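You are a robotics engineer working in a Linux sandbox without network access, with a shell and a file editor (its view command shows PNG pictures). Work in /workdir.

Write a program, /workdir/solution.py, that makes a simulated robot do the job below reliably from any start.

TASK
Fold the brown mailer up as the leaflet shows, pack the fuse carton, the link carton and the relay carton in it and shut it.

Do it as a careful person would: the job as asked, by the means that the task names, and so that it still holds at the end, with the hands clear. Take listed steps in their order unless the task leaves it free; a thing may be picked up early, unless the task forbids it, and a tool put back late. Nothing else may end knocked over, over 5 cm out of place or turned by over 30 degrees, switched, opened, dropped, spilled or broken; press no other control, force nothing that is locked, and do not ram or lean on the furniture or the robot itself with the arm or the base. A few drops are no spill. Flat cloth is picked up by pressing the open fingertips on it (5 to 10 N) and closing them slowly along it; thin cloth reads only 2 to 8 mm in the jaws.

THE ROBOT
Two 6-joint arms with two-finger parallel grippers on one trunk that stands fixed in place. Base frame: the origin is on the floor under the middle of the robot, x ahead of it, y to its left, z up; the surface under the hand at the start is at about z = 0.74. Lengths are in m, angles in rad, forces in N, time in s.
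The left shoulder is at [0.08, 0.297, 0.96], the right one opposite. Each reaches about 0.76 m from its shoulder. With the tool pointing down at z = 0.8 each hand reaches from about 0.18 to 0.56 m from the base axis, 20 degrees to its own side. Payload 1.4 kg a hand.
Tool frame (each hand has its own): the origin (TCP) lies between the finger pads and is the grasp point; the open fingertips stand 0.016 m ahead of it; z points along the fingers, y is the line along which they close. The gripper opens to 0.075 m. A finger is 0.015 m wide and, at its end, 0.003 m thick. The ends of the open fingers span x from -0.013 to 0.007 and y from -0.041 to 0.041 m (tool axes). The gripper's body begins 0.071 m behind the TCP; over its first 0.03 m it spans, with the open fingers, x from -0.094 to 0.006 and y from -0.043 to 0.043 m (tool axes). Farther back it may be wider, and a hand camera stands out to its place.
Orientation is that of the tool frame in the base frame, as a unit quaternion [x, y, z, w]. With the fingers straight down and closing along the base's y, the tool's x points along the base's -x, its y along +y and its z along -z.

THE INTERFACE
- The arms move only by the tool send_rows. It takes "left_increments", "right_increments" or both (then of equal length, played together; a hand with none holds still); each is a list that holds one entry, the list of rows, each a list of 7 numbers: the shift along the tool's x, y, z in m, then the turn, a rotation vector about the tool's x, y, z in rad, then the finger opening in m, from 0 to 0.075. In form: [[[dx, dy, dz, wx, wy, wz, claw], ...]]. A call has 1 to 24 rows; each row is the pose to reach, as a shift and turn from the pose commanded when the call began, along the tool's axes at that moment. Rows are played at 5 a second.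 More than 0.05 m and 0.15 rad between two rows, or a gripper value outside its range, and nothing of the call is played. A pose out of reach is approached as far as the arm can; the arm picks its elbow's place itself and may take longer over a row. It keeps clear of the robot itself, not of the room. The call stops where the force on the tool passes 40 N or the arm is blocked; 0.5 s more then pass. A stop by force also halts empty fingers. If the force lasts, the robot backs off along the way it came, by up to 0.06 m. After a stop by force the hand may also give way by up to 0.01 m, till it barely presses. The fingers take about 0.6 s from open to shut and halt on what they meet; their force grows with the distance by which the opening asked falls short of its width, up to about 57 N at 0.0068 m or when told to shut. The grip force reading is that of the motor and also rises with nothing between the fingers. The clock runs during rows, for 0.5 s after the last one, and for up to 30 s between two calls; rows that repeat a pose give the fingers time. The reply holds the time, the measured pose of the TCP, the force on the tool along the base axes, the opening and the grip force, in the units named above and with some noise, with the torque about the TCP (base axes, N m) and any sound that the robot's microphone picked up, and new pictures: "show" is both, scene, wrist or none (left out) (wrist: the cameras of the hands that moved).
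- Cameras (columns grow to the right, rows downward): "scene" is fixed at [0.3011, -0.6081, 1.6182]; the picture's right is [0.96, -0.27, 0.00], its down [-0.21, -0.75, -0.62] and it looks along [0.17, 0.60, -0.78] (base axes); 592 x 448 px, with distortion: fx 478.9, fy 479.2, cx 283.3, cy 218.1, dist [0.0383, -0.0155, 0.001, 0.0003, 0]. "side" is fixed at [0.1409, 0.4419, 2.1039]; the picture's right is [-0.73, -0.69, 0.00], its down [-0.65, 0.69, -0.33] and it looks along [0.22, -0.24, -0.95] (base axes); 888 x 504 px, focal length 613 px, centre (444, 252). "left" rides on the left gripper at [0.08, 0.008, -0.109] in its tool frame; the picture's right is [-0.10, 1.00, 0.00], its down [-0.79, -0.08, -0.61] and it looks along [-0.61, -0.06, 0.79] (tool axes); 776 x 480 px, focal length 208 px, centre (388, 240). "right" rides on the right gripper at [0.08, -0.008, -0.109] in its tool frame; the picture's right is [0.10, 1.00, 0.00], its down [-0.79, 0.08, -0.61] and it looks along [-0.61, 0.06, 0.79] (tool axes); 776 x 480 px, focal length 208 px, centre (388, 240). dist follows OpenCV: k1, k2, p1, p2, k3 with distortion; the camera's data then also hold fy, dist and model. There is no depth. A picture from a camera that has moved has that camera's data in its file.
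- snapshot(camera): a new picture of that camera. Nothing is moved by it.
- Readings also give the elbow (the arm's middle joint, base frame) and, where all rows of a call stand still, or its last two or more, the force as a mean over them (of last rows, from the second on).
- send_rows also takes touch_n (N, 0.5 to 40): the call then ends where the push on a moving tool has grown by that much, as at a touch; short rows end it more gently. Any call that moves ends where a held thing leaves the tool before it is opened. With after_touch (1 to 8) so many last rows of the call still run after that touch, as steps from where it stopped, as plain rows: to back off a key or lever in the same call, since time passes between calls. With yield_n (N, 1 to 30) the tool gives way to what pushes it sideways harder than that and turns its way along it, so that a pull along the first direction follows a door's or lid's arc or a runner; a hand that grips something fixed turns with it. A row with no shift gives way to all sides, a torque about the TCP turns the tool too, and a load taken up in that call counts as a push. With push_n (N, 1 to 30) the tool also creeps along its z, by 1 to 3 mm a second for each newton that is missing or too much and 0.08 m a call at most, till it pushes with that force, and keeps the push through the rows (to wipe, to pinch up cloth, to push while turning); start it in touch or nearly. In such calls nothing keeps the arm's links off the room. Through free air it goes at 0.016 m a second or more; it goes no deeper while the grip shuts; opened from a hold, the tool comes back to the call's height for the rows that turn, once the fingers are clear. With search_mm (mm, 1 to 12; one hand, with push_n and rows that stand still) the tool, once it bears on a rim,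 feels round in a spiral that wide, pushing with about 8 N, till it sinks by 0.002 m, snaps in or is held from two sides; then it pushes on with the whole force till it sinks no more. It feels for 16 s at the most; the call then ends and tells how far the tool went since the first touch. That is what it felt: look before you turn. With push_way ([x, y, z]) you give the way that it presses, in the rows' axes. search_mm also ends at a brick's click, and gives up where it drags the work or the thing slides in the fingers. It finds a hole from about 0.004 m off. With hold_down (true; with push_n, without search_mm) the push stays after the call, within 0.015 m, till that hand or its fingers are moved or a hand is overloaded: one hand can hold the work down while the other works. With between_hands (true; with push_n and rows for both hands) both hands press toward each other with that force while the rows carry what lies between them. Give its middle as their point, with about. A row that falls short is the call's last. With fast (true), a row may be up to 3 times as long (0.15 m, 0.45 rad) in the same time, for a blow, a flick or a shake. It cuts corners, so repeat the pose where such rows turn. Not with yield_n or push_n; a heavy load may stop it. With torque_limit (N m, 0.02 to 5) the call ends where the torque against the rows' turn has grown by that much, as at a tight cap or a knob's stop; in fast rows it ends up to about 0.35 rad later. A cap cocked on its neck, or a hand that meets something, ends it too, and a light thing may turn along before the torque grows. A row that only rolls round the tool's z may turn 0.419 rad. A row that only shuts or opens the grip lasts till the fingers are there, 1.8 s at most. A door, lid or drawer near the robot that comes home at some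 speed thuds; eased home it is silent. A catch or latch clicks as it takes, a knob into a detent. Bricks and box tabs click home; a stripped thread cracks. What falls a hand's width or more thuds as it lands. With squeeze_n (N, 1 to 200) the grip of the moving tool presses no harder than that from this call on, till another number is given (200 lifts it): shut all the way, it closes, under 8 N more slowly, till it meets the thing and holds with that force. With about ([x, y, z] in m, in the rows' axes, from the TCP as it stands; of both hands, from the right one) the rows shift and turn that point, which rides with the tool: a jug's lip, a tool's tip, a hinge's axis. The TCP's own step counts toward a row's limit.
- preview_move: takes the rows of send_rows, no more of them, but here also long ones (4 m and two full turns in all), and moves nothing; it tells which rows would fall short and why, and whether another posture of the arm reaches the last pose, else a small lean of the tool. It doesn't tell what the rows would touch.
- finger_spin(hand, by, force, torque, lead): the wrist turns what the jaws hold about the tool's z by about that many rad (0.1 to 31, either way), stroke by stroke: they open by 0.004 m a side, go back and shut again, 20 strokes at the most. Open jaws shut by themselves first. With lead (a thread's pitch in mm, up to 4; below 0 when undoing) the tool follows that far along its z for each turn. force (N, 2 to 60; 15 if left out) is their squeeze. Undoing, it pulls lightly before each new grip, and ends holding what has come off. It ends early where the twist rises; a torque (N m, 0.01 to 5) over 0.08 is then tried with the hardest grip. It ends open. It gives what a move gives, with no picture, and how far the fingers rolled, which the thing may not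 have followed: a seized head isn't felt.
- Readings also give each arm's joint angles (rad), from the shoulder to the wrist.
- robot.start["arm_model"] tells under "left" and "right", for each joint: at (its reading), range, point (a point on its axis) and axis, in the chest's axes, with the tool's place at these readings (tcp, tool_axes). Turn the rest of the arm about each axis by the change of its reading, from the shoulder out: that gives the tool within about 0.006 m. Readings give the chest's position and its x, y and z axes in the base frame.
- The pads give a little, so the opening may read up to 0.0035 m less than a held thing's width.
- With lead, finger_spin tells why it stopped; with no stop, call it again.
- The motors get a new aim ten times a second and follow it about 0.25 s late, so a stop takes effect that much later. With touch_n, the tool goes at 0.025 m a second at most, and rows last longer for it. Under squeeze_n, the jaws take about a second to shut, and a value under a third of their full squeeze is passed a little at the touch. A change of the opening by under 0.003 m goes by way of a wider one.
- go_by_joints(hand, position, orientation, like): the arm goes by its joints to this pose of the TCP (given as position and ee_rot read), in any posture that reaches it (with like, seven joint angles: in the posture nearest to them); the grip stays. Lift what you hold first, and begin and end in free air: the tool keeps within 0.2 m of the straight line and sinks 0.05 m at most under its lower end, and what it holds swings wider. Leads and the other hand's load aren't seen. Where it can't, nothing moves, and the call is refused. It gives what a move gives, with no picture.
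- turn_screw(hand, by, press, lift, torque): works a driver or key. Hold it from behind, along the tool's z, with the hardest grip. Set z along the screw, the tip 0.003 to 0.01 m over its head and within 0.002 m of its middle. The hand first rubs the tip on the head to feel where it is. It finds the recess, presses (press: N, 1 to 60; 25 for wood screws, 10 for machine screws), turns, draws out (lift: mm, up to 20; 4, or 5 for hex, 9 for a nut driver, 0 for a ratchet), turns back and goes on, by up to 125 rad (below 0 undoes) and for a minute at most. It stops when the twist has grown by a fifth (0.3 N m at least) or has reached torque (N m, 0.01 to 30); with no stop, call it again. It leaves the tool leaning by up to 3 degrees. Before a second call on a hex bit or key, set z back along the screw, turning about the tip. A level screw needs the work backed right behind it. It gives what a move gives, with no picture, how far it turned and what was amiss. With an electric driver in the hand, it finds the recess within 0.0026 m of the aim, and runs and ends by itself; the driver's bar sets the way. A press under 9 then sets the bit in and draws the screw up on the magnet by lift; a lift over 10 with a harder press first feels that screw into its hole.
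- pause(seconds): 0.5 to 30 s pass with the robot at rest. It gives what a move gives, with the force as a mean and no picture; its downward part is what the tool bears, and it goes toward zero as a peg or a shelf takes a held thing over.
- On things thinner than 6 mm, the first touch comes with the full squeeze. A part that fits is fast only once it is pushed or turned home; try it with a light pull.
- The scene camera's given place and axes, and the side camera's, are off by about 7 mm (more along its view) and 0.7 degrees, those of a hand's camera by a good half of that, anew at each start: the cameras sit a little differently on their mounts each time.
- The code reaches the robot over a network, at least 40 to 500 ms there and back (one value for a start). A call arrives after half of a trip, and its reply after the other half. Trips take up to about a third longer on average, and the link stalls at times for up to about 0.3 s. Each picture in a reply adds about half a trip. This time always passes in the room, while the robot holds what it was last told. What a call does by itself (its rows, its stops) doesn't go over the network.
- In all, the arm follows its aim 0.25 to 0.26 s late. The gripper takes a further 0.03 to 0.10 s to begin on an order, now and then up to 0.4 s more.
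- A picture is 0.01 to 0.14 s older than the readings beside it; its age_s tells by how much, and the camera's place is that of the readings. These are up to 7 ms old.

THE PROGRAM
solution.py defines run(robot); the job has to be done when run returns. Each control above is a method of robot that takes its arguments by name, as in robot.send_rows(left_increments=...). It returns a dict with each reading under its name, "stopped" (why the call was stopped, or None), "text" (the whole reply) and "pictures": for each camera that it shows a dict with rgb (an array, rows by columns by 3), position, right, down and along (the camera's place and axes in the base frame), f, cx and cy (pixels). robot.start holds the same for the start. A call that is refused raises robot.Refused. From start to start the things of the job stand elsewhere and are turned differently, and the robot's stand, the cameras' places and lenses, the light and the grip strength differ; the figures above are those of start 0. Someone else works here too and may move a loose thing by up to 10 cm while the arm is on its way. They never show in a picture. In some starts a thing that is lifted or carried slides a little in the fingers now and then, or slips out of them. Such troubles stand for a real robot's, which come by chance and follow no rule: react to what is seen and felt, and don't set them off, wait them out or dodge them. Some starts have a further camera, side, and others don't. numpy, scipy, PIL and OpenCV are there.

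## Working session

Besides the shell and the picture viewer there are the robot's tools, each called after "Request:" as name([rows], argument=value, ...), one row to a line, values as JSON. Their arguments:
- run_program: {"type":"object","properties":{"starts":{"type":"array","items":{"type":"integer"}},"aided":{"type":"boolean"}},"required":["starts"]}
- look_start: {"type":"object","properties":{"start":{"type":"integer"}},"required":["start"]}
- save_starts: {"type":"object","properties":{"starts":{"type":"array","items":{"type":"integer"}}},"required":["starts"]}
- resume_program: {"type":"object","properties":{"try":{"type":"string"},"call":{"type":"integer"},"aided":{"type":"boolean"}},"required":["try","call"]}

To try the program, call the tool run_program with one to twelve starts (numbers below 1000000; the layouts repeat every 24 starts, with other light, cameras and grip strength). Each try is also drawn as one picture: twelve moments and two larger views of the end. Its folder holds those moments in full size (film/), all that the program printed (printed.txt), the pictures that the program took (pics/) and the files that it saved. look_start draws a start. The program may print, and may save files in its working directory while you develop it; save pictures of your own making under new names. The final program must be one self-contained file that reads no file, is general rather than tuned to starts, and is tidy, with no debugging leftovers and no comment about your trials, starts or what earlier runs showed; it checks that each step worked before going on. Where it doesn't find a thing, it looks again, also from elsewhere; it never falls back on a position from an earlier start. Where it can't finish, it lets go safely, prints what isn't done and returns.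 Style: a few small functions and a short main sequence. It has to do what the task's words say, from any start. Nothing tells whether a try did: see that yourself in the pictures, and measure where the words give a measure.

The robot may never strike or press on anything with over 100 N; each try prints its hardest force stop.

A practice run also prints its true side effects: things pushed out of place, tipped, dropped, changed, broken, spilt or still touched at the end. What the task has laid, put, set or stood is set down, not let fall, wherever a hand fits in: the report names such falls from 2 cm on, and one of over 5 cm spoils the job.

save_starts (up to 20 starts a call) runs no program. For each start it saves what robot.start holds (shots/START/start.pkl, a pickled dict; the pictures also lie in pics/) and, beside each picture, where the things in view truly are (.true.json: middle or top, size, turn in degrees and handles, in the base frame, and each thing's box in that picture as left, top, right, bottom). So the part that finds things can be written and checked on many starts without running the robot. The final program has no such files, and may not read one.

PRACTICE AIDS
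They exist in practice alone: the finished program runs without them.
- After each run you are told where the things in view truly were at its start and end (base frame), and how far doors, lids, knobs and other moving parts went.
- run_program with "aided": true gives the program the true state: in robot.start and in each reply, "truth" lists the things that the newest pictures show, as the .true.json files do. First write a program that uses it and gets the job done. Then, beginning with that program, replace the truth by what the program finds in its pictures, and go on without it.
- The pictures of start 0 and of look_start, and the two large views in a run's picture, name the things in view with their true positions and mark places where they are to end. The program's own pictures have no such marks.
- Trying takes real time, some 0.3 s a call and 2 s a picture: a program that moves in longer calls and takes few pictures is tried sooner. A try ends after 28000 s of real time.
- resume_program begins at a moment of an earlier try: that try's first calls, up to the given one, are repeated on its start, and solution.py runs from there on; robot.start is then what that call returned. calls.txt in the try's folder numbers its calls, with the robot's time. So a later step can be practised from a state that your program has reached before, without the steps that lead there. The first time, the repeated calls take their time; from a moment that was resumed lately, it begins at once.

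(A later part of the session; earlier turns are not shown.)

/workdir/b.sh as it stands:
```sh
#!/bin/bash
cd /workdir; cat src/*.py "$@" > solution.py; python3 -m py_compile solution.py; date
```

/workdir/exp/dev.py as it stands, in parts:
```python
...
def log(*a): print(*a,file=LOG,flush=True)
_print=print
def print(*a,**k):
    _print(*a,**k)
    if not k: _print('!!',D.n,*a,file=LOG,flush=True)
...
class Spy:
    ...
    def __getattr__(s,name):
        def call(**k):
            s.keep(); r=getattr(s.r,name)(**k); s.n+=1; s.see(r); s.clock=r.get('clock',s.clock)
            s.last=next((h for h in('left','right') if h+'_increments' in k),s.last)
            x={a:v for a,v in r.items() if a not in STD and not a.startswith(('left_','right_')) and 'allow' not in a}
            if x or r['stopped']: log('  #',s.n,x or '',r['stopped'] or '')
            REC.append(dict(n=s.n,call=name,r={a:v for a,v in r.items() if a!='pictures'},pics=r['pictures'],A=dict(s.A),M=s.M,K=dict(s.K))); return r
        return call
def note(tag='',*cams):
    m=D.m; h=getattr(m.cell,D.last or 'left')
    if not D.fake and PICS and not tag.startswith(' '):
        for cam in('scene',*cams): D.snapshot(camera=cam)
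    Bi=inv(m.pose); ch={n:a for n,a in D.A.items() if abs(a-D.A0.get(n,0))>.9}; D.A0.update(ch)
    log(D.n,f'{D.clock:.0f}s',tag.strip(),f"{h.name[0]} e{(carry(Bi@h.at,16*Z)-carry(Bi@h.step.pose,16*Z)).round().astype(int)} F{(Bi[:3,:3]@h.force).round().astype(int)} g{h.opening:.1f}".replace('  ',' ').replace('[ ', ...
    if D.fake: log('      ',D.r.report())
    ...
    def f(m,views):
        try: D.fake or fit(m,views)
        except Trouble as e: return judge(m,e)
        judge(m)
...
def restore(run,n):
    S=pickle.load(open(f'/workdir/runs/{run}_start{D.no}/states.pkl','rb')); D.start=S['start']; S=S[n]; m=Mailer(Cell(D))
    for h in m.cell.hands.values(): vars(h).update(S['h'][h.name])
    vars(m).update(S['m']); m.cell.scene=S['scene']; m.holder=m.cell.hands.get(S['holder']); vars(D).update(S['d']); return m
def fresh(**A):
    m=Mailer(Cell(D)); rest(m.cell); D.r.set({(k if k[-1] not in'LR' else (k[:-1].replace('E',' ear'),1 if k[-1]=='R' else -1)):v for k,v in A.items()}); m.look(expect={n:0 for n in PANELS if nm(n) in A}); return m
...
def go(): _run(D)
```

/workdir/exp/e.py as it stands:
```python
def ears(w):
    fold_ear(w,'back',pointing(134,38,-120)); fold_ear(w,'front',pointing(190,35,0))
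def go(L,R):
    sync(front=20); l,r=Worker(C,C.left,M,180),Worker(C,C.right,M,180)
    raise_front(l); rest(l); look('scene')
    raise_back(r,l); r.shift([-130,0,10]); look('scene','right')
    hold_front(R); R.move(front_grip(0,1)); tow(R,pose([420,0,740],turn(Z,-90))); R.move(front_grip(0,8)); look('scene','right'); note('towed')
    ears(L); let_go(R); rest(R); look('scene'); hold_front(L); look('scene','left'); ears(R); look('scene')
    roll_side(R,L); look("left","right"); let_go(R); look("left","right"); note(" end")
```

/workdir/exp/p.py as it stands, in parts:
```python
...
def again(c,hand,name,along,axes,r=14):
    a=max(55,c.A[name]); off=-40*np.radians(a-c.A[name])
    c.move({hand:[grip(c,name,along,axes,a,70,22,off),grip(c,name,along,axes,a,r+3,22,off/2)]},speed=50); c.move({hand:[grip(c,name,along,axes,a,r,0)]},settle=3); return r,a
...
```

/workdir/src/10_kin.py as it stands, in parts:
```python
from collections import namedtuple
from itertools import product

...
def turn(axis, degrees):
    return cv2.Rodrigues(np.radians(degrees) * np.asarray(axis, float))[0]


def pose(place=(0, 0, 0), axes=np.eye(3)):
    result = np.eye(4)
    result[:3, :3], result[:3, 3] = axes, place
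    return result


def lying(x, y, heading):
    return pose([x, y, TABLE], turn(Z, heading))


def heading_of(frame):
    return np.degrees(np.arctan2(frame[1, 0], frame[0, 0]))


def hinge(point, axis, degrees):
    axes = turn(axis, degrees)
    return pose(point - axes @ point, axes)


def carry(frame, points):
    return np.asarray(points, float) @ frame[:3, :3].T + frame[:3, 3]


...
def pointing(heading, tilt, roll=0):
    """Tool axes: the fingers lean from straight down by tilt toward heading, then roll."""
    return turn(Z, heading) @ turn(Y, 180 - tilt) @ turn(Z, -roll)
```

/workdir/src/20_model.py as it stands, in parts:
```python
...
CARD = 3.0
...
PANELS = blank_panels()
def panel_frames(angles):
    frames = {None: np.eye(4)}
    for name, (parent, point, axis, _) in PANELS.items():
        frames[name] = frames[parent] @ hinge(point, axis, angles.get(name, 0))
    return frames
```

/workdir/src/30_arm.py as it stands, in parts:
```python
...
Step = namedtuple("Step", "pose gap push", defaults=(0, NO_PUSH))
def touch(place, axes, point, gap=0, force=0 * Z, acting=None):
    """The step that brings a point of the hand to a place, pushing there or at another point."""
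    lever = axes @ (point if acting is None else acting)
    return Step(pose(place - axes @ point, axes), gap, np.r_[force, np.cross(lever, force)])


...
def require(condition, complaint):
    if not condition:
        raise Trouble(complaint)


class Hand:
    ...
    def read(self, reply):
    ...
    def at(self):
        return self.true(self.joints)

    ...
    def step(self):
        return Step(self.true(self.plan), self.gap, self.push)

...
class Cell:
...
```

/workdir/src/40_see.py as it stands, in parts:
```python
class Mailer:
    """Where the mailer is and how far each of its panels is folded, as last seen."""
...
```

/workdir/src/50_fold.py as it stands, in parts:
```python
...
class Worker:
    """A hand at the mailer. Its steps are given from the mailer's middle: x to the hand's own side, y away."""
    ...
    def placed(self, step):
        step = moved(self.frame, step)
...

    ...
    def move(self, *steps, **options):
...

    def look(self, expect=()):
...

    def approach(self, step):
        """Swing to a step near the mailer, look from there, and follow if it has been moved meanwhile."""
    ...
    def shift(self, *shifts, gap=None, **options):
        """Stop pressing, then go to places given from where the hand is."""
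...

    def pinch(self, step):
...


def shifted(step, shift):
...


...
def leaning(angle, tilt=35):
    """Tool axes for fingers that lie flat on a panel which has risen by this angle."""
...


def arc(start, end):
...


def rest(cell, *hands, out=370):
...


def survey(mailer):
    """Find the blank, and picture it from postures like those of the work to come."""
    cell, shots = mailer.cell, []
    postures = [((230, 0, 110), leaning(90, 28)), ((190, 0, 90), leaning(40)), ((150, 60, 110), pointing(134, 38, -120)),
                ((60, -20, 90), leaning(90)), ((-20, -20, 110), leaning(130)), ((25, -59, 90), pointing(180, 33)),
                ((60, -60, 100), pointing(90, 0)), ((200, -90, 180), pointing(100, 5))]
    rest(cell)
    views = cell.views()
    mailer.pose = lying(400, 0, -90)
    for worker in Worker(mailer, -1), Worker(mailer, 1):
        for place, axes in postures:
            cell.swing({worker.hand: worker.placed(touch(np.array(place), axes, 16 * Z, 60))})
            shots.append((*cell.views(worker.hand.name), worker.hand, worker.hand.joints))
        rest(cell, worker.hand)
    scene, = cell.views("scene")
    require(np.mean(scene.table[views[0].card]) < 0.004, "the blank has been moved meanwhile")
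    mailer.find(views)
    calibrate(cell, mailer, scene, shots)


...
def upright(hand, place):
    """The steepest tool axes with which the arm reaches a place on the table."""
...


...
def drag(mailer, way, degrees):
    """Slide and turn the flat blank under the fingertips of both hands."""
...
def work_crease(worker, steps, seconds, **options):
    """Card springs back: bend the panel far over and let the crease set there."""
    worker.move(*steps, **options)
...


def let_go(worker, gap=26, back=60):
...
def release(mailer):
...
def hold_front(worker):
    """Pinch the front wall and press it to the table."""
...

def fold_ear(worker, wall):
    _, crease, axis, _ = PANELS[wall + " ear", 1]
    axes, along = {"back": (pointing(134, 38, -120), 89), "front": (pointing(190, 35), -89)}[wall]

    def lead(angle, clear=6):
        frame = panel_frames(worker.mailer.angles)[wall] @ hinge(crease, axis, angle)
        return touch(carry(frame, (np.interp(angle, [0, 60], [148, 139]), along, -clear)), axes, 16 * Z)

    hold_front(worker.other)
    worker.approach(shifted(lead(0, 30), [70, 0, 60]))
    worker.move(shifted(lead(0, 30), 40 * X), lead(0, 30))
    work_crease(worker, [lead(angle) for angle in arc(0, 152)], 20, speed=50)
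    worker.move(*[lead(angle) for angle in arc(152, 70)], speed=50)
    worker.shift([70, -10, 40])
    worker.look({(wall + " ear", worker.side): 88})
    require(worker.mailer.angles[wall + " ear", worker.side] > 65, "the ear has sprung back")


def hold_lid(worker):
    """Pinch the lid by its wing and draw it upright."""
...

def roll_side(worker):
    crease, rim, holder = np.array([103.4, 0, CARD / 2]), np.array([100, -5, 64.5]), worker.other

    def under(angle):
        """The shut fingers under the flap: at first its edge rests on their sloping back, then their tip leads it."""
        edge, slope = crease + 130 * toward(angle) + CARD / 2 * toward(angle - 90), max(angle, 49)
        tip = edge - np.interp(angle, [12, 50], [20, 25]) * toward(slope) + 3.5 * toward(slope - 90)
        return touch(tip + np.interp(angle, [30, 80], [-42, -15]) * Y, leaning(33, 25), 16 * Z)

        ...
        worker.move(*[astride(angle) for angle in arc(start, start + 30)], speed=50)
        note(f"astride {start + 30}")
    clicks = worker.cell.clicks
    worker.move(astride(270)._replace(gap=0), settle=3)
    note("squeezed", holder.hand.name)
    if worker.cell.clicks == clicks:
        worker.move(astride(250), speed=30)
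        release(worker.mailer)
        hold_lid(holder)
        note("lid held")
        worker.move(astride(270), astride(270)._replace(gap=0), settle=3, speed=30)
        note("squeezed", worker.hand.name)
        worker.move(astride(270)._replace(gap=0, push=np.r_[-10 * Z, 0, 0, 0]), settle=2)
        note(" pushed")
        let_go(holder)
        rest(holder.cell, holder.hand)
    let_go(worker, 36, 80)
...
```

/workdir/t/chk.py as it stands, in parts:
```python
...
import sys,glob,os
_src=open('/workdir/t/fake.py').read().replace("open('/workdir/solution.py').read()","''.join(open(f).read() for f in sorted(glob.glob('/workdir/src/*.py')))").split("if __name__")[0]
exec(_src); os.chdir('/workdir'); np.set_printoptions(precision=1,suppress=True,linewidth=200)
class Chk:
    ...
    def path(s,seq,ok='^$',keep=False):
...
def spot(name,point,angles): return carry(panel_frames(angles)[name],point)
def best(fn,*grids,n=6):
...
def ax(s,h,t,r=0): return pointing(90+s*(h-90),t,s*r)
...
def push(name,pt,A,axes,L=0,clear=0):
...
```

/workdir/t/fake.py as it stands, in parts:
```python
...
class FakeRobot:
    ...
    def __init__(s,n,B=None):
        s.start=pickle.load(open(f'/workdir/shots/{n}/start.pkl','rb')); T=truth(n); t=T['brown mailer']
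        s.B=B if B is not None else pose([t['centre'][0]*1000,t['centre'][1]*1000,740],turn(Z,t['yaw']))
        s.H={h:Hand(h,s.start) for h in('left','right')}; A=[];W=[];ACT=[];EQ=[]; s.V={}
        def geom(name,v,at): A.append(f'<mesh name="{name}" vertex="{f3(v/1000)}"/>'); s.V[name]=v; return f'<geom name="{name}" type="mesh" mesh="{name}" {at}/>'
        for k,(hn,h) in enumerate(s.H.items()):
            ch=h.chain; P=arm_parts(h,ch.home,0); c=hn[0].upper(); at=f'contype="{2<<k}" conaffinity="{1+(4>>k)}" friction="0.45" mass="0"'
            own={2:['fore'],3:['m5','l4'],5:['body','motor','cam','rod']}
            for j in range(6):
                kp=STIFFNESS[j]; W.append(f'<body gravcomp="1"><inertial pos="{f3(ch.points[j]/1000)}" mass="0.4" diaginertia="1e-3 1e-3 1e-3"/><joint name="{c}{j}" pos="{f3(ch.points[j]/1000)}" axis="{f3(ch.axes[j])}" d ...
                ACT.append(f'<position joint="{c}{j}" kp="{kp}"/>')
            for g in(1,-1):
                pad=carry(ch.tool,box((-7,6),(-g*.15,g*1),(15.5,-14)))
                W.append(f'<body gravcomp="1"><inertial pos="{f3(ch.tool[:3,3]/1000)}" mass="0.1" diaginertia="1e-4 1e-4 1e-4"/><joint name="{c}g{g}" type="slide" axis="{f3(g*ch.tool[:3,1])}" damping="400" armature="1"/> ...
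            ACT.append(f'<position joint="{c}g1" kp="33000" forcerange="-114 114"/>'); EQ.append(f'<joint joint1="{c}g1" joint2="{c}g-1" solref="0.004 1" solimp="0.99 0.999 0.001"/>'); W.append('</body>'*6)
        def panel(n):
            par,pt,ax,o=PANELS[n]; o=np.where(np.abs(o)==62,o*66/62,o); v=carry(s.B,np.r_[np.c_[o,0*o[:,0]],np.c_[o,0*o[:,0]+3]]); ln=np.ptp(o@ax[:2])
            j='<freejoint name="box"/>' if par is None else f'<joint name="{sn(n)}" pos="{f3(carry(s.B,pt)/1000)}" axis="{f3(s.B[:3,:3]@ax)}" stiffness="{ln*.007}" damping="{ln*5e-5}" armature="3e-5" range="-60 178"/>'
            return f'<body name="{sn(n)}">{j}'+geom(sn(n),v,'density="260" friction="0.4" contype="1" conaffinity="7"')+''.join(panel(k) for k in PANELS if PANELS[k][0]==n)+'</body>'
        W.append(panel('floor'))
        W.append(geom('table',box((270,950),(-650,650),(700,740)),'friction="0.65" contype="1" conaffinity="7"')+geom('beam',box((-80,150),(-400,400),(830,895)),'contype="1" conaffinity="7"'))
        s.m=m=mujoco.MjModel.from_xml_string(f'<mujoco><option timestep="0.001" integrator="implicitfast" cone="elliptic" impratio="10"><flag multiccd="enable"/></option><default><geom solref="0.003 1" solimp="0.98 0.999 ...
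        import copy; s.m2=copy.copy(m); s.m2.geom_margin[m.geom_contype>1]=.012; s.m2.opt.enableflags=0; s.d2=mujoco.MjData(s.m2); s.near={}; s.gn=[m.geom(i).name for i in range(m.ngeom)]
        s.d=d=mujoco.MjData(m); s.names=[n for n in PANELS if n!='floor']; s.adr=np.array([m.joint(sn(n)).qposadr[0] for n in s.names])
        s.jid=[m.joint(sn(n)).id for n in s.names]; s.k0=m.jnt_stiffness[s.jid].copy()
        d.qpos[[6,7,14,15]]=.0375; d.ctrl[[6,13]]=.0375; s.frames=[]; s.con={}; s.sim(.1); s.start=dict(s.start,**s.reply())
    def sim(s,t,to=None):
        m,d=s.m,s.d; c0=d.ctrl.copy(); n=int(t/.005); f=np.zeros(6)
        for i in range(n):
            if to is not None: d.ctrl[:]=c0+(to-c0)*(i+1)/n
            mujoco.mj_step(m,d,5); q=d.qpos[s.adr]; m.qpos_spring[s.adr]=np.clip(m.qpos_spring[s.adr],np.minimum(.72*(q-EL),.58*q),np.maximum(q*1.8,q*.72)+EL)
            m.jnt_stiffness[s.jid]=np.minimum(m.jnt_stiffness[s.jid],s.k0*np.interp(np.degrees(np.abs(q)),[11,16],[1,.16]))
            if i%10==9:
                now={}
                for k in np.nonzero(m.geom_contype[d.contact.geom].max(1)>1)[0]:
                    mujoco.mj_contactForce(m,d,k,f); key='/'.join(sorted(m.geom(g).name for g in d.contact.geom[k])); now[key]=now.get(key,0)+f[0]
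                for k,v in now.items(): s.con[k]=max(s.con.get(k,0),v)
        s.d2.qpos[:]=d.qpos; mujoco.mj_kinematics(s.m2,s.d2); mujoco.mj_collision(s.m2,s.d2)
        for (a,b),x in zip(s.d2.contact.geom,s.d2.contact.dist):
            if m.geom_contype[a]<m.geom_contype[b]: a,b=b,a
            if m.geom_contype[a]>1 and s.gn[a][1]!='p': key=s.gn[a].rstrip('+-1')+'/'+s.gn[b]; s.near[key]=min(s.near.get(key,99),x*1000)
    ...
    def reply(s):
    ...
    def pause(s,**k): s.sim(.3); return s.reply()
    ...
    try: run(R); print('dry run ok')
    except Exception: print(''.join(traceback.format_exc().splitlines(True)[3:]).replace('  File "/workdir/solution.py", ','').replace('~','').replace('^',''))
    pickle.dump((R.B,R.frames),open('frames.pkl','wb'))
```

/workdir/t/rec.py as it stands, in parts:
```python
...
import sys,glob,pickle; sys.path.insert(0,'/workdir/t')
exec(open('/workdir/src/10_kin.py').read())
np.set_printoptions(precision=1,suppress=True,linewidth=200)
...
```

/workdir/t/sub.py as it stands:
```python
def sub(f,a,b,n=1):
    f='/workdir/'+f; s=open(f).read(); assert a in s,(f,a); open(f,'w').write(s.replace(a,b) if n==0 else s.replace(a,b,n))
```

```bash
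cd /workdir && ls src exp && tail -8 src/40_see.py && cat > /tmp/c1.py <<'E'
exec(open('/workdir/t/chk.py').read())
C=Chk(420)
BOX={'front':88,'back':90,**{(n,s):90 for n in('front ear','back ear','outer','rim','inner') for s in(1,-1)}}
def wing(h,t,r):
    res=[]
    for s in(1,-1):
        seq=[]
        for a in range(0,153,19):
            A={**BOX,('wing',s):a,('wing',-s):88}
            seq.append(({s:touch(spot(('wing',s),(s*np.interp(a,[0,60],[140,131]),192,-6),A),ax(s,h,t,r),16*Z),-s:touch(np.array([-s*25,-59,40]),ax(-s,180,33),16*Z)},A))
        res.append(C.path(seq,ok='[fp].1/(wing|front$)'))
    return min(res)
print('wing'); best(wing,(120,135,150,170),(38,50,62),(-120,-90,-60,0,40,90))
def lid(h,t,r):
    res=[]
    for s in(1,-1):
        seq=[]
        for a in range(-15,91,15):
            A={**BOX,('wing',s):88,('wing',-s):88,'lid':a,'tuck':0 if a<60 else 90}
            st={s:touch(spot('lid',(s*np.interp(a,[0,50],[80,65]),215,-7),A),ax(s,h,t,r),16*Z)}
            if a<20: st[-s]=touch(np.array([-s*25,-59,40]),ax(-s,180,33),16*Z)
            seq.append((st,A))
        res.append(C.path(seq,ok='[fp].1/(wing|front$|lid|rim|inner)'))
    return min(res)
print('lid'); best(lid,(160,170,180,190,200),(35,50,60,70),(-60,-30,0,30,60))
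def tuck(h,t,r):
    res=[]
    for s in(1,-1):
        seq=[]
        for l,a in [(55,a) for a in range(0,121,20)]+[(62,112),(70,102)]:
            A={**BOX,('wing',s):88,('wing',-s):88,'lid':l,'tuck':a}
            seq.append(({s:push('tuck',(s*55,236+(42 if l<60 else 32)),A,ax(s,h,t,r),0,10),-s:touch(spot('lid',(-s*65,215,-7),A),ax(-s,180,60),16*Z)},A))
        res.append(C.path(seq,ok='[fp].1/(lid)'))
    return min(res)
print('tuck'); best(tuck,(110,125,140,155),(45,55,65),(-90,-60,-30,0,30),n=12)
E
python3 /tmp/c1.py
```

```text
exp:
50_fold_049.py
cal.py
dev.py
e.py
e2.py
e_back.py
e_walls.py
p.py
q.py

src:
10_kin.py
20_model.py
25_view.py
30_arm.py
40_see.py
50_fold.py
60_pack.py


def shows(view, carton, frame):
    """Whether a view has a carton's colour where that carton should be."""
    mask = np.zeros(view.tint.shape, np.uint8)
    cv2.fillConvexPoly(mask, cv2.convexHull(np.int32(view.project(CORNERS * carton.size, frame))), 1)
    trace("shows", np.sum(view.coloured(*carton.colour) & (mask > 0)) / max(1, mask.sum()))
    return np.sum(view.coloured(*carton.colour) & (mask > 0)) > 0.1 * mask.sum()
wing
(120, 38, -90) 14.7 J32 RF+1/front:15 RF-1/front:15 Lf-1/lid:16
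(120, 50, -90) 14.7 J31 RF+1/front:15 RF-1/front:15 Lf-1/lid:19
(120, 50, -60) 14.7 J39 RF+1/front:15 RF-1/front:15 Lf-1/lid:18
(120, 50, 40) 14.7 J40 RF+1/front:15 RF-1/front:15 Rm5/LF-1:28
(120, 62, -90) 14.7 J25 RF+1/front:15 RF-1/front:15 Lf-1/lid:19
(120, 62, -60) 14.7 J28 RF+1/front:15 RF-1/front:15 Lp-1/lid:19
lid
(160, 35, -60) -11.6 J41 Lm5/tuck:-12 Rf+1/tuck:-5 RF+1/tuck:0
(160, 50, -60) -11.6 J45 Lm5/tuck:-12 Rf+1/tuck:-3 Lbody/wingL:4
(160, 50, -30) -11.6 J44 Lm5/tuck:-12 Rf+1/tuck:-4 Lbody/wingL:4
(160, 50, 0) -11.6 J40 Lm5/tuck:-12 Rf+1/tuck:-10 Rf-1/tuck:-6
(160, 50, 30) -11.6 J35 Lm5/tuck:-12 Rf-1/tuck:-9 Rf+1/tuck:-7
(160, 60, -60) -11.6 J38 Lm5/tuck:-12 Rf+1/tuck:1 Lbody/wingL:4
tuck
(110, 45, -90) 7.4 J11 Lf-1/wingL:7 Rf-1/tuck:9 Rf-1/front:9
(110, 45, -60) 7.4 J26 Lf-1/wingL:7 Rf-1/tuck:10 Rf+1/tuck:10
(110, 45, -30) 7.4 J30 Lf-1/wingL:7 Rp+1/tuck:10 Rp-1/tuck:10
(110, 45, 0) 7.4 J31 Lf-1/wingL:7 Rf-1/tuck:10 Rf+1/tuck:10
(110, 45, 30) 7.4 J31 Lf-1/wingL:7 Rf-1/front:9 Rf+1/front:10
(110, 55, 0) 7.4 J25 Lf-1/wingL:7 Rf-1/front:9 Rf+1/tuck:10
(125, 45, -90) 7.4 J22 Lf-1/wingL:7 Rf-1/front:9 Rf-1/tuck:9
(125, 45, -60) 7.4 J26 Lf-1/wingL:7 Rf+1/tuck:9 Rp+1/tuck:10
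(125, 45, -30) 7.4 J30 Lf-1/wingL:7 Rf-1/tuck:9 Rp-1/tuck:10
(125, 45, 0) 7.4 J31 Lf-1/wingL:7 Rf-1/front:10 Rf-1/tuck:10
(125, 45, 30) 7.4 J31 Lf-1/wingL:7 Rf-1/front:8 Rf+1/front:8
(125, 55, -60) 7.4 J17 Lf-1/wingL:7 Rf-1/tuck:8 Rp+1/tuck:10
```

```bash
cd /workdir && python3 - <<'E'
s=open('/tmp/c1.py').read()
s=s.replace("print('wing'); best(wing,(120,135,150,170),(38,50,62),(-120,-90,-60,0,40,90))","print(wing(134,38,-120),wing(150,50,-60),wing(160,50,-60),wing(150,60,0),wing(160,60,0))")
s=s.replace("""    for s in(1,-1):
        seq=[]
        for a in range(-15""","""    for s in(-1,):
        seq=[]
        for a in range(-15""").replace("if a<20: st[-s]=touch(np.array([-s*25,-59,40]),ax(-s,180,33),16*Z)","if a<35: st[-s]=touch(np.array([-s*60,-59,40]),ax(-s,180,45),16*Z)")
s=s.replace("print('tuck'); best(tuck,(110,125,140,155),(45,55,65),(-90,-60,-30,0,30),n=12)","print(lid(180,60,0),lid(180,50,0),lid(190,50,0))")
open('/tmp/c2.py','w').write(s)
E
python3 /tmp/c2.py
```

```text
(np.float64(14.7), 'J16 RF+1/front:15 RF-1/front:15 Lf-1/lid:17') (np.float64(2.0), 'J48 LF-1/tuck:2 Lf-1/tuck:2 Lf-1/lid:3') (np.float64(-3.3), 'J43 Lf-1/lid:-3 Lf-1/tuck:-3 Lf+1/lid:-3') (np.float64(13.2), 'J42 LF+1/tuck:13 RF+1/front:15 RF-1/front:15') (np.float64(8.2), 'J36 LF+1/tuck:8 Lf+1/tuck:12 RF+1/front:15')
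lid
(160, 50, -60) -3.9 J45 Rbody/wingR:-4 RF-1/wingR:-4 Lf-1/tuck:-3
(160, 60, -60) -3.9 J38 Rbody/wingR:-4 RF-1/wingR:-4 Lf-1/tuck:1
(160, 60, -30) -3.9 J37 Rbody/wingR:-4 RF-1/wingR:-4 Lf-1/tuck:-2
(160, 70, -60) -3.9 J31 Rbody/wingR:-4 RF-1/wingR:-4 Lf-1/tuck:-0
(160, 70, -30) -3.9 J31 Rbody/wingR:-4 RF-1/wingR:-4 Lf-1/tuck:-2
(160, 70, 0) -3.9 J27 Rbody/wingR:-4 RF-1/wingR:-4 Lf-1/tuck:-3
(np.float64(-3.9), 'J29 Rbody/wingR:-4 Lf-1/tuck:-4 RF-1/wingR:-4') (np.float64(-6.5), 'J37 Lf-1/tuck:-7 Lf+1/tuck:-6 Rbody/wingR:-4') (np.float64(-5.4), 'J17 Lf+1/tuck:-5 Lf-1/tuck:-5 Rbody/wingR:-4')
```

```bash
cd /workdir && cat > /tmp/c3.py <<'E'
exec(open('/tmp/c1.py').read().split('def wing')[0])
def tuck(s,slant,r,w):
    seq=[]
    for l,a in [(-8,-15)]+[(0,a) for a in range(0,136,15)]:
        A={**BOX,('wing',1):w,('wing',-1):w,'lid':l,'tuck':a}
        F=panel_frames(A)['tuck']
        seq.append(({s:touch(carry(F,(s*62,236.2+r,1.5)),F[:3,:3]@turn(X,-90)@ax(s,180,slant),16*Z,3)},A))
    return C.path(seq,ok='[fp].1/(tuck)')
for s in(1,-1):
  for w in(0,88): best(tuck,(s,),(30,40,50,60,70,80),(32,),(w,),n=3)
E
python3 /tmp/c3.py
```

```text
(1, 30, 32, 0) -99 unreachable
(1, 40, 32, 0) -99 unreachable
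(1, 50, 32, 0) -99 unreachable
(1, 30, 32, 88) -99 unreachable
(1, 40, 32, 88) -99 unreachable
(1, 50, 32, 88) -99 unreachable
(-1, 30, 32, 0) -99 unreachable
(-1, 40, 32, 0) -99 unreachable
(-1, 50, 32, 0) -99 unreachable
(-1, 30, 32, 88) -99 unreachable
(-1, 40, 32, 88) -99 unreachable
(-1, 50, 32, 88) -99 unreachable
```

```bash
cd /workdir && cat > /tmp/c3.py <<'E'
exec(open('/tmp/c1.py').read().split('def wing')[0])
print(np.degrees(C.H[1].chain.limits).T)
for s in(1,-1):
  for slant in(40,55,70,85):
    out=[]
    for a in range(-15,136,15):
        A={**BOX,'tuck':a}; F=panel_frames(A)['tuck']
        try:
            Q,jm,D=C.at({s:touch(carry(F,(s*62,268,1.5)),F[:3,:3]@turn(X,-90)@ax(s,180,slant),16*Z,3)},A)
            out.append(f'{a}:'+','.join(f'{v:.0f}' for v in np.degrees(Q[s][3:])))
        except Trouble: out.append(f'{a}:-')
    print(s,slant,*out)
E
python3 /tmp/c3.py
```

```text
[[-147.4  -87.4    2.6  -87.4    2.6 -117.4]
 [ 172.4  117.4  174.4   87.4  177.4  117.4]]
1 40 -15:- 0:63,53,-64 15:39,59,-64 30:16,66,-66 45:-8,73,-69 60:-35,79,-74 75:-67,83,-82 90:- 105:- 120:- 135:-
1 55 -15:77,34,-66 0:50,38,-65 15:27,42,-65 30:5,47,-67 45:-17,52,-71 60:-43,56,-76 75:-71,59,-83 90:- 105:- 120:- 135:-
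1 70 -15:54,20,-60 0:32,23,-60 15:12,26,-62 30:-8,29,-66 45:-28,32,-71 60:-50,34,-76 75:-73,36,-83 90:- 105:- 120:- 135:-
1 85 -15:-7,8,-22 0:-16,10,-31 15:-26,11,-41 30:-38,12,-50 45:-50,14,-60 60:-63,15,-70 75:-76,15,-80 90:- 105:- 120:- 135:-
-1 40 -15:- 0:64,53,-64 15:39,59,-64 30:16,66,-66 45:-8,73,-69 60:-35,79,-74 75:-67,83,-82 90:- 105:- 120:- 135:-
-1 55 -15:77,34,-66 0:50,38,-65 15:27,42,-65 30:5,47,-67 45:-17,52,-71 60:-43,56,-76 75:-71,59,-83 90:- 105:- 120:- 135:-
-1 70 -15:54,20,-60 0:32,23,-60 15:12,26,-62 30:-8,29,-66 45:-28,32,-71 60:-50,34,-76 75:-73,36,-83 90:- 105:- 120:- 135:-
-1 85 -15:-7,8,-22 0:-16,10,-31 15:-26,11,-41 30:-38,12,-50 45:-50,14,-60 60:-63,15,-70 75:-76,15,-80 90:- 105:- 120:- 135:-
```

```bash
cd /workdir
python3 - <<'E'
exec(open('/workdir/t/sub.py').read())
s=open('/workdir/src/50_fold.py').read()
a=s.index('def fold_ear('); b=s.index('def roll_side(')
s=s[:a]+'''def fold_flap(worker, name):
    """Lead an ear or a wing round its upright crease with a fingertip."""
    parent, crease, axis, _ = PANELS[name, 1]
    along = {"front ear": -89, "back ear": 89, "wing": 192}[name]
    axes, angles = pointing(190, 35) if along < 0 else pointing(134, 38, -120), worker.mailer.angles

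    def lead(angle, clear=6):
        spot = crease[0] + np.interp(angle, [0, 60], [48, 39]), along, -clear
        return touch(carry(panel_frames(angles)[parent] @ hinge(crease, axis, angle), spot), axes, 16 * Z)

    hold_front(worker.other)
    worker.approach(shifted(lead(0, 30), [70, 0, 60]))
    worker.move(shifted(lead(0, 30), 40 * X), lead(0, 30))
    work_crease(worker, [lead(angle) for angle in arc(0, 152)], 20, speed=50)
    worker.move(*[lead(angle) for angle in arc(152, 70)], speed=50)
    worker.shift([70, -10, 40])
    worker.look({(name, worker.side): 88})
    require(angles[name, worker.side] > 65, f"the {name} has sprung back")


def tuck_grip(angles, gap=0, force=0):
    frame = panel_frames(angles)["tuck"]
    return touch(carry(frame, (60, 266, CARD / 2)), frame[:3, :3] @ turn(X, -90) @ pointing(180, 72), 16 * Z, gap,
                 -force * panel_frames(angles)["lid"][:3, 1])


def pinch_tuck(worker):
    """Take the standing lid by the side of its tuck flap and draw it upright."""
    angles = worker.mailer.angles
    worker.approach(shifted(tuck_grip(angles, 70), [90, -20, 0]))
    worker.move(shifted(tuck_grip(angles, 70), 50 * X), tuck_grip(angles, 70), speed=60)
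    worker.pinch(tuck_grip(angles))
    worker.move(tuck_grip({"back": 91}), speed=40)


'''+s[b:]
s=s.replace('hold_lid(holder)','pinch_tuck(holder)')
open('/workdir/src/50_fold.py','w').write(s)
E
cat > src/70_shut.py <<'E'


def fold_tuck(worker):
    """Crease the tuck flap and the lid. The flap must keep its spring, for that is what holds the lid shut."""
    release(worker.mailer)
    pinch_tuck(worker)
    work_crease(worker, [tuck_grip({"back": 90, "tuck": angle}, force=3) for angle in arc(0, 80)], 20)
    worker.move(*[tuck_grip({"back": 90, "lid": angle, "tuck": 80 - angle}, force=4) for angle in [*arc(0, 35), 28, 22]], speed=50)
    note("lid bent")
    let_go(worker, back=70)
    worker.mailer.look(expect={"back": 88, "lid": 18, "tuck": 45})
    require(worker.mailer.angles["tuck"] > 25, "the tuck flap has sprung back")


def shut(mailer):
    pusher, guide = Worker(mailer, -1), Worker(mailer, 1)

    def on_lid(lid, clear=4, force=0):
        spot = np.interp(lid, [20, 55], [72, 60]), np.interp(lid, [20, 55], [218, 208]), -clear
        return touch(carry(panel_frames({"back": 90, "lid": lid})["lid"], spot), pointing(180, 60), 16 * Z, 0, -force * Z)

    def on_tuck(lid, tuck, clear=4):
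        spot = 50, np.interp(lid, [57, 70], [278, 268]), -clear
        return touch(carry(panel_frames({"back": 90, "lid": lid, "tuck": tuck})["tuck"], spot), pointing(125, 45), 16 * Z)

    pusher.approach(shifted(on_lid(mailer.angles["lid"], 35), 70 * X))
    pusher.move(on_lid(mailer.angles["lid"], 35), *[on_lid(lid) for lid in arc(mailer.angles["lid"], 55)], speed=50)
    note("lid 55")
    mailer.angles["lid"] = 55
    guide.approach(shifted(on_tuck(55, 30, 25), [30, 0, 30]))
    guide.move(on_tuck(55, 30, 15), *[on_tuck(55, tuck) for tuck in arc(35, 112)], speed=40)
    note("tuck 112", "right")
    for lid, tuck in [(59, 111), (63, 108), (67, 105), (70, 103)]:
        mailer.cell.move({pusher.hand: [pusher.placed(on_lid(lid))], guide.hand: [guide.placed(on_tuck(lid, tuck))]}, speed=30)
        note(f" in {lid}")
    note("in", "right")
    guide.shift([20, -30, 15], [90, -50, 70], speed=50)
    pusher.move(*[on_lid(lid) for lid in arc(70, 90)], on_lid(91, force=6), speed=30)
    note("pressed")
    mailer.cell.pause(20)
    pusher.shift(20 * Z, [70, -20, 90], speed=50)
    rest(mailer.cell)
    mailer.look(expect={"back": 90, "lid": 88, "tuck": 90})
    note("shut")
    require(mailer.angles["lid"] > 80, "the lid has come up again")
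E
cat > src/90_main.py <<'E'


def clear_off(mailer):
    """Let go, back out of the work and take both hands to rest."""
    cell, mailer.holder = mailer.cell, None
    for hand in cell.hands.values():
        here = Step(hand.step.pose, min(75, hand.opening + 20))
        if here.pose[2, 3] < 940 or here.pose[0, 3] > 340:
            out = shifted(here, -60 * here.pose[:3, 2])
            cell.move({hand: [here, here, out, shifted(out, max(0, 860 - out.pose[2, 3]) * Z)]}, speed=60, squeeze_n=200)
    rest(cell)


def attempt(mailer, work, *arguments):
    """Do a piece of work; where it goes wrong, back off and begin it again."""
    for left in (2, 1, 0):
        try:
            return work(*arguments)
        except (Trouble, mailer.cell.robot.Refused) as trouble:
            print(f"{work.__name__}: {trouble}")
            clear_off(mailer)
            require(left, work.__name__)


def run(robot):
    cell = Cell(robot)
    mailer = Mailer(cell)
    left, right, do = Worker(mailer, -1), Worker(mailer, 1), partial(attempt, mailer)
    do(survey, mailer)
    for carton in CARTONS:
        do(park, cell, carton)
    side = 1 if abs(heading_of(mailer.pose)) < 90 else -1
    do(line_up, mailer, side)
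    do(raise_front, mailer, side)
    do(raise_back, mailer, -side)
    first, second = Worker(mailer, side), Worker(mailer, -side)
    do(face_robot, second)
    for worker, name in product((first, second), ("back ear", "front ear")):
        do(fold_flap, worker, name)
    for worker in second, first:
        do(roll_side, worker)
    for carton in CARTONS:
        do(pack, mailer, carton)
    for worker in right, left:
        do(fold_flap, worker, "wing")
    do(fold_tuck, left)
    do(shut, mailer)
E
python3 - <<'E'
exec(open('/workdir/t/sub.py').read())
sub('src/50_fold.py','''            return
        drag(''','''            return rest(mailer.cell)
        drag(''')
# fake: cartons, latch
sub('t/fake.py',"        W.append(panel('floor'))\n","""        W.append(panel('floor')); s.K={}
        for k,sp in zip(CARTONS,[(530,385),(530,-385),(470,462)]):
            t=T[k.name]; s.K[k.name]=F=lying(t['centre'][0]*1000,t['centre'][1]*1000,t['yaw']) if B is None else lying(*sp,0)
            W.append(f'<body name="{k.name}"><freejoint/>'+geom(k.name.split()[0],carry(F,CORNERS*k.size),'density="600" friction="0.4" contype="1" conaffinity="7"')+'</body>')
""")
sub('t/fake.py',"        return r\n    def send_rows","""        for n,F in s.K.items():
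            b=d.body(n); F=pose(b.xpos*1000,b.xmat.reshape(3,3))@F; r['truth'].append(dict(name=n,centre=(F[:3,3]/1000).tolist(),yaw=heading_of(F),tilt=round(np.degrees(np.arccos(min(1,F[2,2]))))))
        r['text']=s.snd; s.snd=''
        return r
    snd=''; lat=()
    def send_rows""")
sub('t/fake.py',"            if i%10==9:\n","""            for sd in s.lat:
                for nme in('outer','rim','inner'): j=s.names.index((nme,sd)); m.qpos_spring[s.adr[j]]=np.pi/2; m.jnt_stiffness[s.jid[j]]=3
            if i%10==9:
                for sd in(1,-1):
                    if sd not in s.lat and q[s.names.index(('inner',sd))]>1 and norm(carry(panel_frames(dict(zip(s.names,np.degrees(q))))['inner',sd],(sd*233.5,0,1.5))-(sd*96.6,0,4.2))<2: s.lat+=(sd,); s.snd='click'
""")
E
./b.sh exp/dev.py && time python3 t/fake.py 18; cut -c1-190 /tmp/fake/log.txt
```

```text
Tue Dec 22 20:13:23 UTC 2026
         
line 1171, in run
    try: go()
         
line 1176, in go
    def go(): _run(D)
              
line 1060, in run
    cell = Cell(robot)
line 376, in __init__
    self.left, self.right = Hand("left", robot.start), Hand("right", robot.start)
                            
line 310, in __init__
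    self.mount = inv(self.chain.forward(self.joints)[0]) @ camera_pose(start["pictures"][name])
                                                                       
KeyError: 'left'

END 0 0s real 0s (409, -43, -93, 0) {'fuse carton': (433, 261, 740, -68, 0), 'link carton': (328, -363, 740, -79, 0), 'relay carton': (325, 262, 740, -172, 0)} front=0 back=-0 lid=0 tuck=-0 
!! 0          
line 1171, in run
    try: go()
         
line 1176, in go
    def go(): _run(D)
              
line 1060, in run
    cell = Cell(robot)
line 376, in __init__
    self.left, self.right = Hand("left", robot.start), Hand("right", robot.start)
                            
line 310, in __init__
    self.mount = inv(self.chain.forward(self.joints)[0]) @ camera_pose(start["pictures"][name])
                                                                       
KeyError: 'left'

real	0m0.808s
user	0m0.680s
sys	0m0.155s
```

```bash
cd /workdir && python3 - <<'E'
exec(open('/workdir/t/sub.py').read())
sub('t/fake.py',"s.start=dict(s.start,**s.reply())","s.start={**s.start,**s.reply(),'pictures':s.start['pictures']}")
sub('src/10_kin.py','from itertools','from functools import partial\nfrom itertools')
sub('t/fake.py',"except Exception: print(","except Exception: _print(")
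E
./b.sh exp/dev.py && time python3 t/fake.py 18; cut -c1-170 /tmp/fake/log.txt | grep -v '^ *$' | head -70
```

```text
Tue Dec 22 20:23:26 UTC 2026
survey: the left hand cannot reach [371. -28. 860.] [ 0.6  0.5 -0.6]
survey: the left hand cannot reach [371. -28. 860.] [ 0.6  0.5 -0.6]
survey: the left hand cannot reach [371. -28. 860.] [ 0.6  0.5 -0.6]
dry run ok
!! 10 survey: the left hand cannot reach [371. -28. 860.] [ 0.6  0.5 -0.6]
!! 22 survey: the left hand cannot reach [371. -28. 860.] [ 0.6  0.5 -0.6]
!! 34 survey: the left hand cannot reach [371. -28. 860.] [ 0.6  0.5 -0.6]
TROUBLE survey
END 36 49s real 5s (409, -43, -93, 0) {'fuse carton': (433, 261, 740, -68, 0), 'link carton': (328, -363, 740, -79, 0), 'relay carton': (325, 262, 740, -172, 0)} front=0 
!! 36 dry run ok
real	0m5.728s
user	0m5.718s
sys	0m0.092s
```

```bash
cd /workdir && python3 - <<'E'
exec(open('/workdir/t/sub.py').read())
sub('src/50_fold.py',"((-20, -20, 110), leaning(130))","((40, 0, 90), leaning(122))")
E
cat > f.sh <<'E'
#!/bin/bash
# f.sh "exp files" fake-args...
cd /workdir; ./b.sh exp/dev.py $1 >/dev/null; shift; python3 t/fake.py "$@" | grep -v '^[a-z_]*: '; cut -c1-170 /tmp/fake/log.txt | grep -v '^ *$'
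E
chmod +x f.sh; time ./f.sh "" 18 | head -90
```

```text
dry run ok
37 48s surveyed r e[0 0 0] F[0 0 0] g60.0 (409, -43, -93, 0) 
44 56s picked fuse carton l e[0 0 0] F[0 0 -1] g34.3  
       Lf/fuse:33N
46 60s down l e[0 -1 0] F[0 0 2] g34.3  
       Lf/fuse:25N
54 72s picked link carton r e[0 0 0] F[0 0 -1] g40.2  
       Rf/link:34N Rf/table:7 Lf/fuse:57N
56 76s down r e[0 -1 0] F[0 0 2] g40.2  
       Rf/link:25N Rf/table:7
64 87s picked relay carton l e[0 0 0] F[0 0 -1] g36.2  
       Lf/relay:33N Rf/link:57N Rf/table:7
66 91s down l e[0 -1 0] F[0 0 2] g36.2  
       Lf/relay:25N
68 94s 6 [-135.    0.    3.] [416.1  91.8 743. ] [492.9  95.4 743. ] l e[0 0 0] F[0 0 0] g56.2  
       Lf/relay:57N
68 94s 6 [127.  88.   3.] [ 490.2 -174.4  743. ] [ 363.4 -148.8  743. ] l e[0 0 0] F[0 0 0] g56.2  
74 107s 8 [-127.  -88.    3.] [372.9 135.3 743. ] [485.9 146.5 743. ] l e[0 0 0] F[0 0 0] g-4.0 (399, -17, -115, 0) 
       Rf/outerR:23N Rf/back_earR:16N Lf/outerL:21N Rf/table:3 Lf/table:3
74 107s 8 [118. 185.   3.] [ 516.8 -202.1  743. ] [ 346.  -192.7  743. ] l e[0 0 0] F[0 0 0] g-4.0  
80 121s 5 [-127.  -88.    3.] [457.6 156.  743. ] [487.7 147.3 743. ] l e[0 0 0] F[0 0 0] g-4.0 (399, 13, -147, 0) 
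       Rf/wingR:32N Lf/front_earL:13N Lf/outerL:2 Rf/table:3 Lf/table:3
80 121s 5 [118. 185.   3.] [ 400.8 -206.4  743. ] [ 349.7 -192.5  743. ] l e[0 0 0] F[0 0 0] g-4.0  
85 128s 3 [-127.  -88.    3.] [473.6 152.8 743. ] [485.3 148.5 743. ] l e[0 0 0] F[0 0 0] g-4.0 (398, 18, -154, 0) 
       Rf/wingR:25N Lf/front_earL:11N Rf/table:3 Lf/table:3
85 128s 3 [118. 185.   3.] [ 373. -200.  743.] [ 353.2 -193.7  743. ] l e[0 0 0] F[0 0 0] g-4.0  
90 135s 3 [-127.  -88.    3.] [475.9 151.4 743. ] [487.1 147.2 743. ] l e[0 0 0] F[0 0 0] g-4.0 (398, 18, -155, 0) 
       Rf/wingR:17N Lf/front_earL:5N Rf/table:3 Lf/table:3
90 135s 3 [118. 185.   3.] [ 369.2 -199.5  743. ] [ 350.2 -193.1  743. ] l e[0 0 0] F[0 0 0] g-4.0  
95 141s 3 [-127.  -88.    3.] [478.2 151.  743. ] [488.8 146.7 743. ] l e[0 0 0] F[0 0 0] g-4.0 (398, 19, -156, 0) 
       Rf/wingR:13N Lf/front_earL:5N Rf/table:3 Lf/table:3
95 141s 3 [118. 185.   3.] [ 365.4 -198.   743. ] [ 347.2 -191.7  743. ] l e[0 0 0] F[0 0 0] g-4.0  
100 147s 3 [-127.  -88.    3.] [478.2 152.  743. ] [488.8 147.5 743. ] l e[0 0 0] F[0 0 0] g-4.0 (398, 20, -156, 0) 
       Rf/wingR:12N Lf/front_earL:5N Rf/table:3 Lf/table:3
100 147s 3 [118. 185.   3.] [ 365.4 -197.   743. ] [ 347.2 -190.9  743. ] l e[0 0 0] F[0 0 0] g-4.0  
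105 153s 2 [-127.  -88.    3.] [480.5 150.6 743. ] [485.6 148.5 743. ] l e[0 0 0] F[0 0 0] g-4.0 (398, 20, -157, 0) 
       Rf/wingR:12N Lf/front_earL:5N Rf/table:3 Lf/table:3
105 153s 2 [118. 185.   3.] [ 361.7 -196.4  743. ] [ 352.9 -193.5  743. ] l e[0 0 0] F[0 0 0] g-4.0  
110 158s 2 [-127.  -88.    3.] [480.5 150.6 743. ] [485.6 148.5 743. ] l e[0 0 0] F[0 0 0] g-4.0  
       Rf/wingR:11N Lf/front_earL:5N Rf/table:3 Lf/table:3
110 158s 2 [118. 185.   3.] [ 361.7 -196.4  743. ] [ 352.9 -193.5  743. ] l e[0 0 0] F[0 0 0] g-4.0  
!! 114 line_up: the blank does not follow the fingers
118 170s 2 [-127.  -88.    3.] [480.5 150.6 743. ] [485.6 148.5 743. ] l e[0 0 0] F[0 0 0] g60.0  
       Rf/wingR:11N Lf/front_earL:5N Rf/table:3 Lf/table:3
118 170s 2 [118. 185.   3.] [ 361.7 -196.4  743. ] [ 352.9 -193.5  743. ] l e[0 0 0] F[0 0 0] g60.0  
123 178s 2 [-127.  -88.    3.] [480.5 150.6 743. ] [485.6 148.5 743. ] l e[0 0 0] F[0 0 0] g-4.0  
       Rf/wingR:11N Lf/front_earL:5N Rf/table:3 Lf/table:3
123 178s 2 [118. 185.   3.] [ 361.7 -196.4  743. ] [ 352.9 -193.5  743. ] l e[0 0 0] F[0 0 0] g-4.0  
128 183s 2 [-127.  -88.    3.] [480.5 150.6 743. ] [485.6 148.5 743. ] l e[0 0 0] F[0 0 0] g-4.0  
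       Rf/wingR:11N Lf/front_earL:5N Rf/table:3 Lf/table:3
128 183s 2 [118. 185.   3.] [ 361.7 -196.4  743. ] [ 352.9 -193.5  743. ] l e[0 0 0] F[0 0 0] g-4.0  
133 189s 2 [-127.  -88.    3.] [480.5 150.6 743. ] [485.6 148.5 743. ] l e[0 0 0] F[0 0 0] g-4.0  
       Rf/wingR:11N Lf/front_earL:5N Rf/table:3 Lf/table:3
133 189s 2 [118. 185.   3.] [ 361.7 -196.4  743. ] [ 352.9 -193.5  743. ] l e[0 0 0] F[0 0 0] g-4.0  
138 194s 2 [-127.  -88.    3.] [480.5 150.6 743. ] [485.6 148.5 743. ] l e[0 0 0] F[0 0 0] g-4.0  
       Rf/wingR:11N Lf/front_earL:5N Rf/table:3 Lf/table:3
138 194s 2 [118. 185.   3.] [ 361.7 -196.4  743. ] [ 352.9 -193.5  743. ] l e[0 0 0] F[0 0 0] g-4.0  
143 200s 2 [-127.  -88.    3.] [480.5 150.6 743. ] [485.6 148.5 743. ] l e[0 0 0] F[0 0 0] g-4.0  
       Rf/wingR:11N Lf/front_earL:5N Rf/table:3 Lf/table:3
143 200s 2 [118. 185.   3.] [ 361.7 -196.4  743. ] [ 352.9 -193.5  743. ] l e[0 0 0] F[0 0 0] g-4.0  
148 205s 2 [-127.  -88.    3.] [480.5 150.6 743. ] [485.6 148.5 743. ] l e[0 0 0] F[0 0 0] g-4.0  
       Rf/wingR:11N Lf/front_earL:5N Rf/table:3 Lf/table:3
148 205s 2 [118. 185.   3.] [ 361.7 -196.4  743. ] [ 352.9 -193.5  743. ] l e[0 0 0] F[0 0 0] g-4.0  
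153 211s 2 [-127.  -88.    3.] [480.5 150.6 743. ] [485.6 148.5 743. ] l e[0 0 0] F[0 0 0] g-4.0  
       Rf/wingR:11N Lf/front_earL:5N Rf/table:3 Lf/table:3
153 211s 2 [118. 185.   3.] [ 361.7 -196.4  743. ] [ 352.9 -193.5  743. ] l e[0 0 0] F[0 0 0] g-4.0  
158 216s 2 [-127.  -88.    3.] [480.5 150.6 743. ] [485.6 148.5 743. ] l e[0 0 0] F[0 0 0] g-4.0  
       Rf/wingR:11N Lf/front_earL:5N Rf/table:3 Lf/table:3
158 216s 2 [118. 185.   3.] [ 361.7 -196.4  743. ] [ 352.9 -193.5  743. ] l e[0 0 0] F[0 0 0] g-4.0  
!! 162 line_up: the blank does not follow the fingers
166 228s 2 [-127.  -88.    3.] [480.5 150.6 743. ] [485.6 148.5 743. ] l e[0 0 0] F[0 0 0] g60.0  
       Rf/wingR:11N Lf/front_earL:5N Rf/table:3 Lf/table:3
166 228s 2 [118. 185.   3.] [ 361.7 -196.4  743. ] [ 352.9 -193.5  743. ] l e[0 0 0] F[0 0 0] g60.0  
171 236s 2 [-127.  -88.    3.] [482.8 150.2 743. ] [487.6 148.  743. ] l e[0 0 0] F[0 0 0] g-4.0 (398, 21, -158, 0) 
       Rf/wingR:11N Lf/front_earL:5N Rf/table:3 Lf/table:3
171 236s 2 [118. 185.   3.] [ 357.9 -194.7  743. ] [ 349.6 -191.8  743. ] l e[0 0 0] F[0 0 0] g-4.0  
176 241s 2 [-127.  -88.    3.] [482.8 150.2 743. ] [487.6 148.  743. ] l e[0 0 0] F[0 0 0] g-4.0  
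       Rf/wingR:11N Lf/front_earL:5N Rf/table:3 Lf/table:3
176 241s 2 [118. 185.   3.] [ 357.9 -194.7  743. ] [ 349.6 -191.8  743. ] l e[0 0 0] F[0 0 0] g-4.0  
181 247s 2 [-127.  -88.    3.] [482.8 150.2 743. ] [487.6 148.  743. ] l e[0 0 0] F[0 0 0] g-4.0  
       Rf/wingR:11N Lf/front_earL:5N Rf/table:3 Lf/table:3
181 247s 2 [118. 185.   3.] [ 357.9 -194.7  743. ] [ 349.6 -191.8  743. ] l e[0 0 0] F[0 0 0] g-4.0  
186 252s 2 [-127.  -88.    3.] [482.8 150.2 743. ] [487.6 148.  743. ] l e[0 0 0] F[0 0 0] g-4.0  
       Rf/wingR:11N Lf/front_earL:5N Rf/table:3 Lf/table:3
186 252s 2 [118. 185.   3.] [ 357.9 -194.7  743. ] [ 349.6 -191.8  743. ] l e[0 0 0] F[0 0 0] g-4.0  
191 258s 2 [-127.  -88.    3.] [482.8 150.2 743. ] [487.6 148.  743. ] l e[0 0 0] F[0 0 0] g-4.0  
       Rf/wingR:11N Lf/front_earL:5N Rf/table:3 Lf/table:3
191 258s 2 [118. 185.   3.] [ 357.9 -194.7  743. ] [ 349.6 -191.8  743. ] l e[0 0 0] F[0 0 0] g-4.0  
196 263s 2 [-127.  -88.    3.] [482.8 150.2 743. ] [487.6 148.  743. ] l e[0 0 0] F[0 0 0] g-4.0  
       Rf/wingR:11N Lf/front_earL:5N Rf/table:3 Lf/table:3
real	0m55.203s
user	0m54.654s
sys	0m0.241s
```

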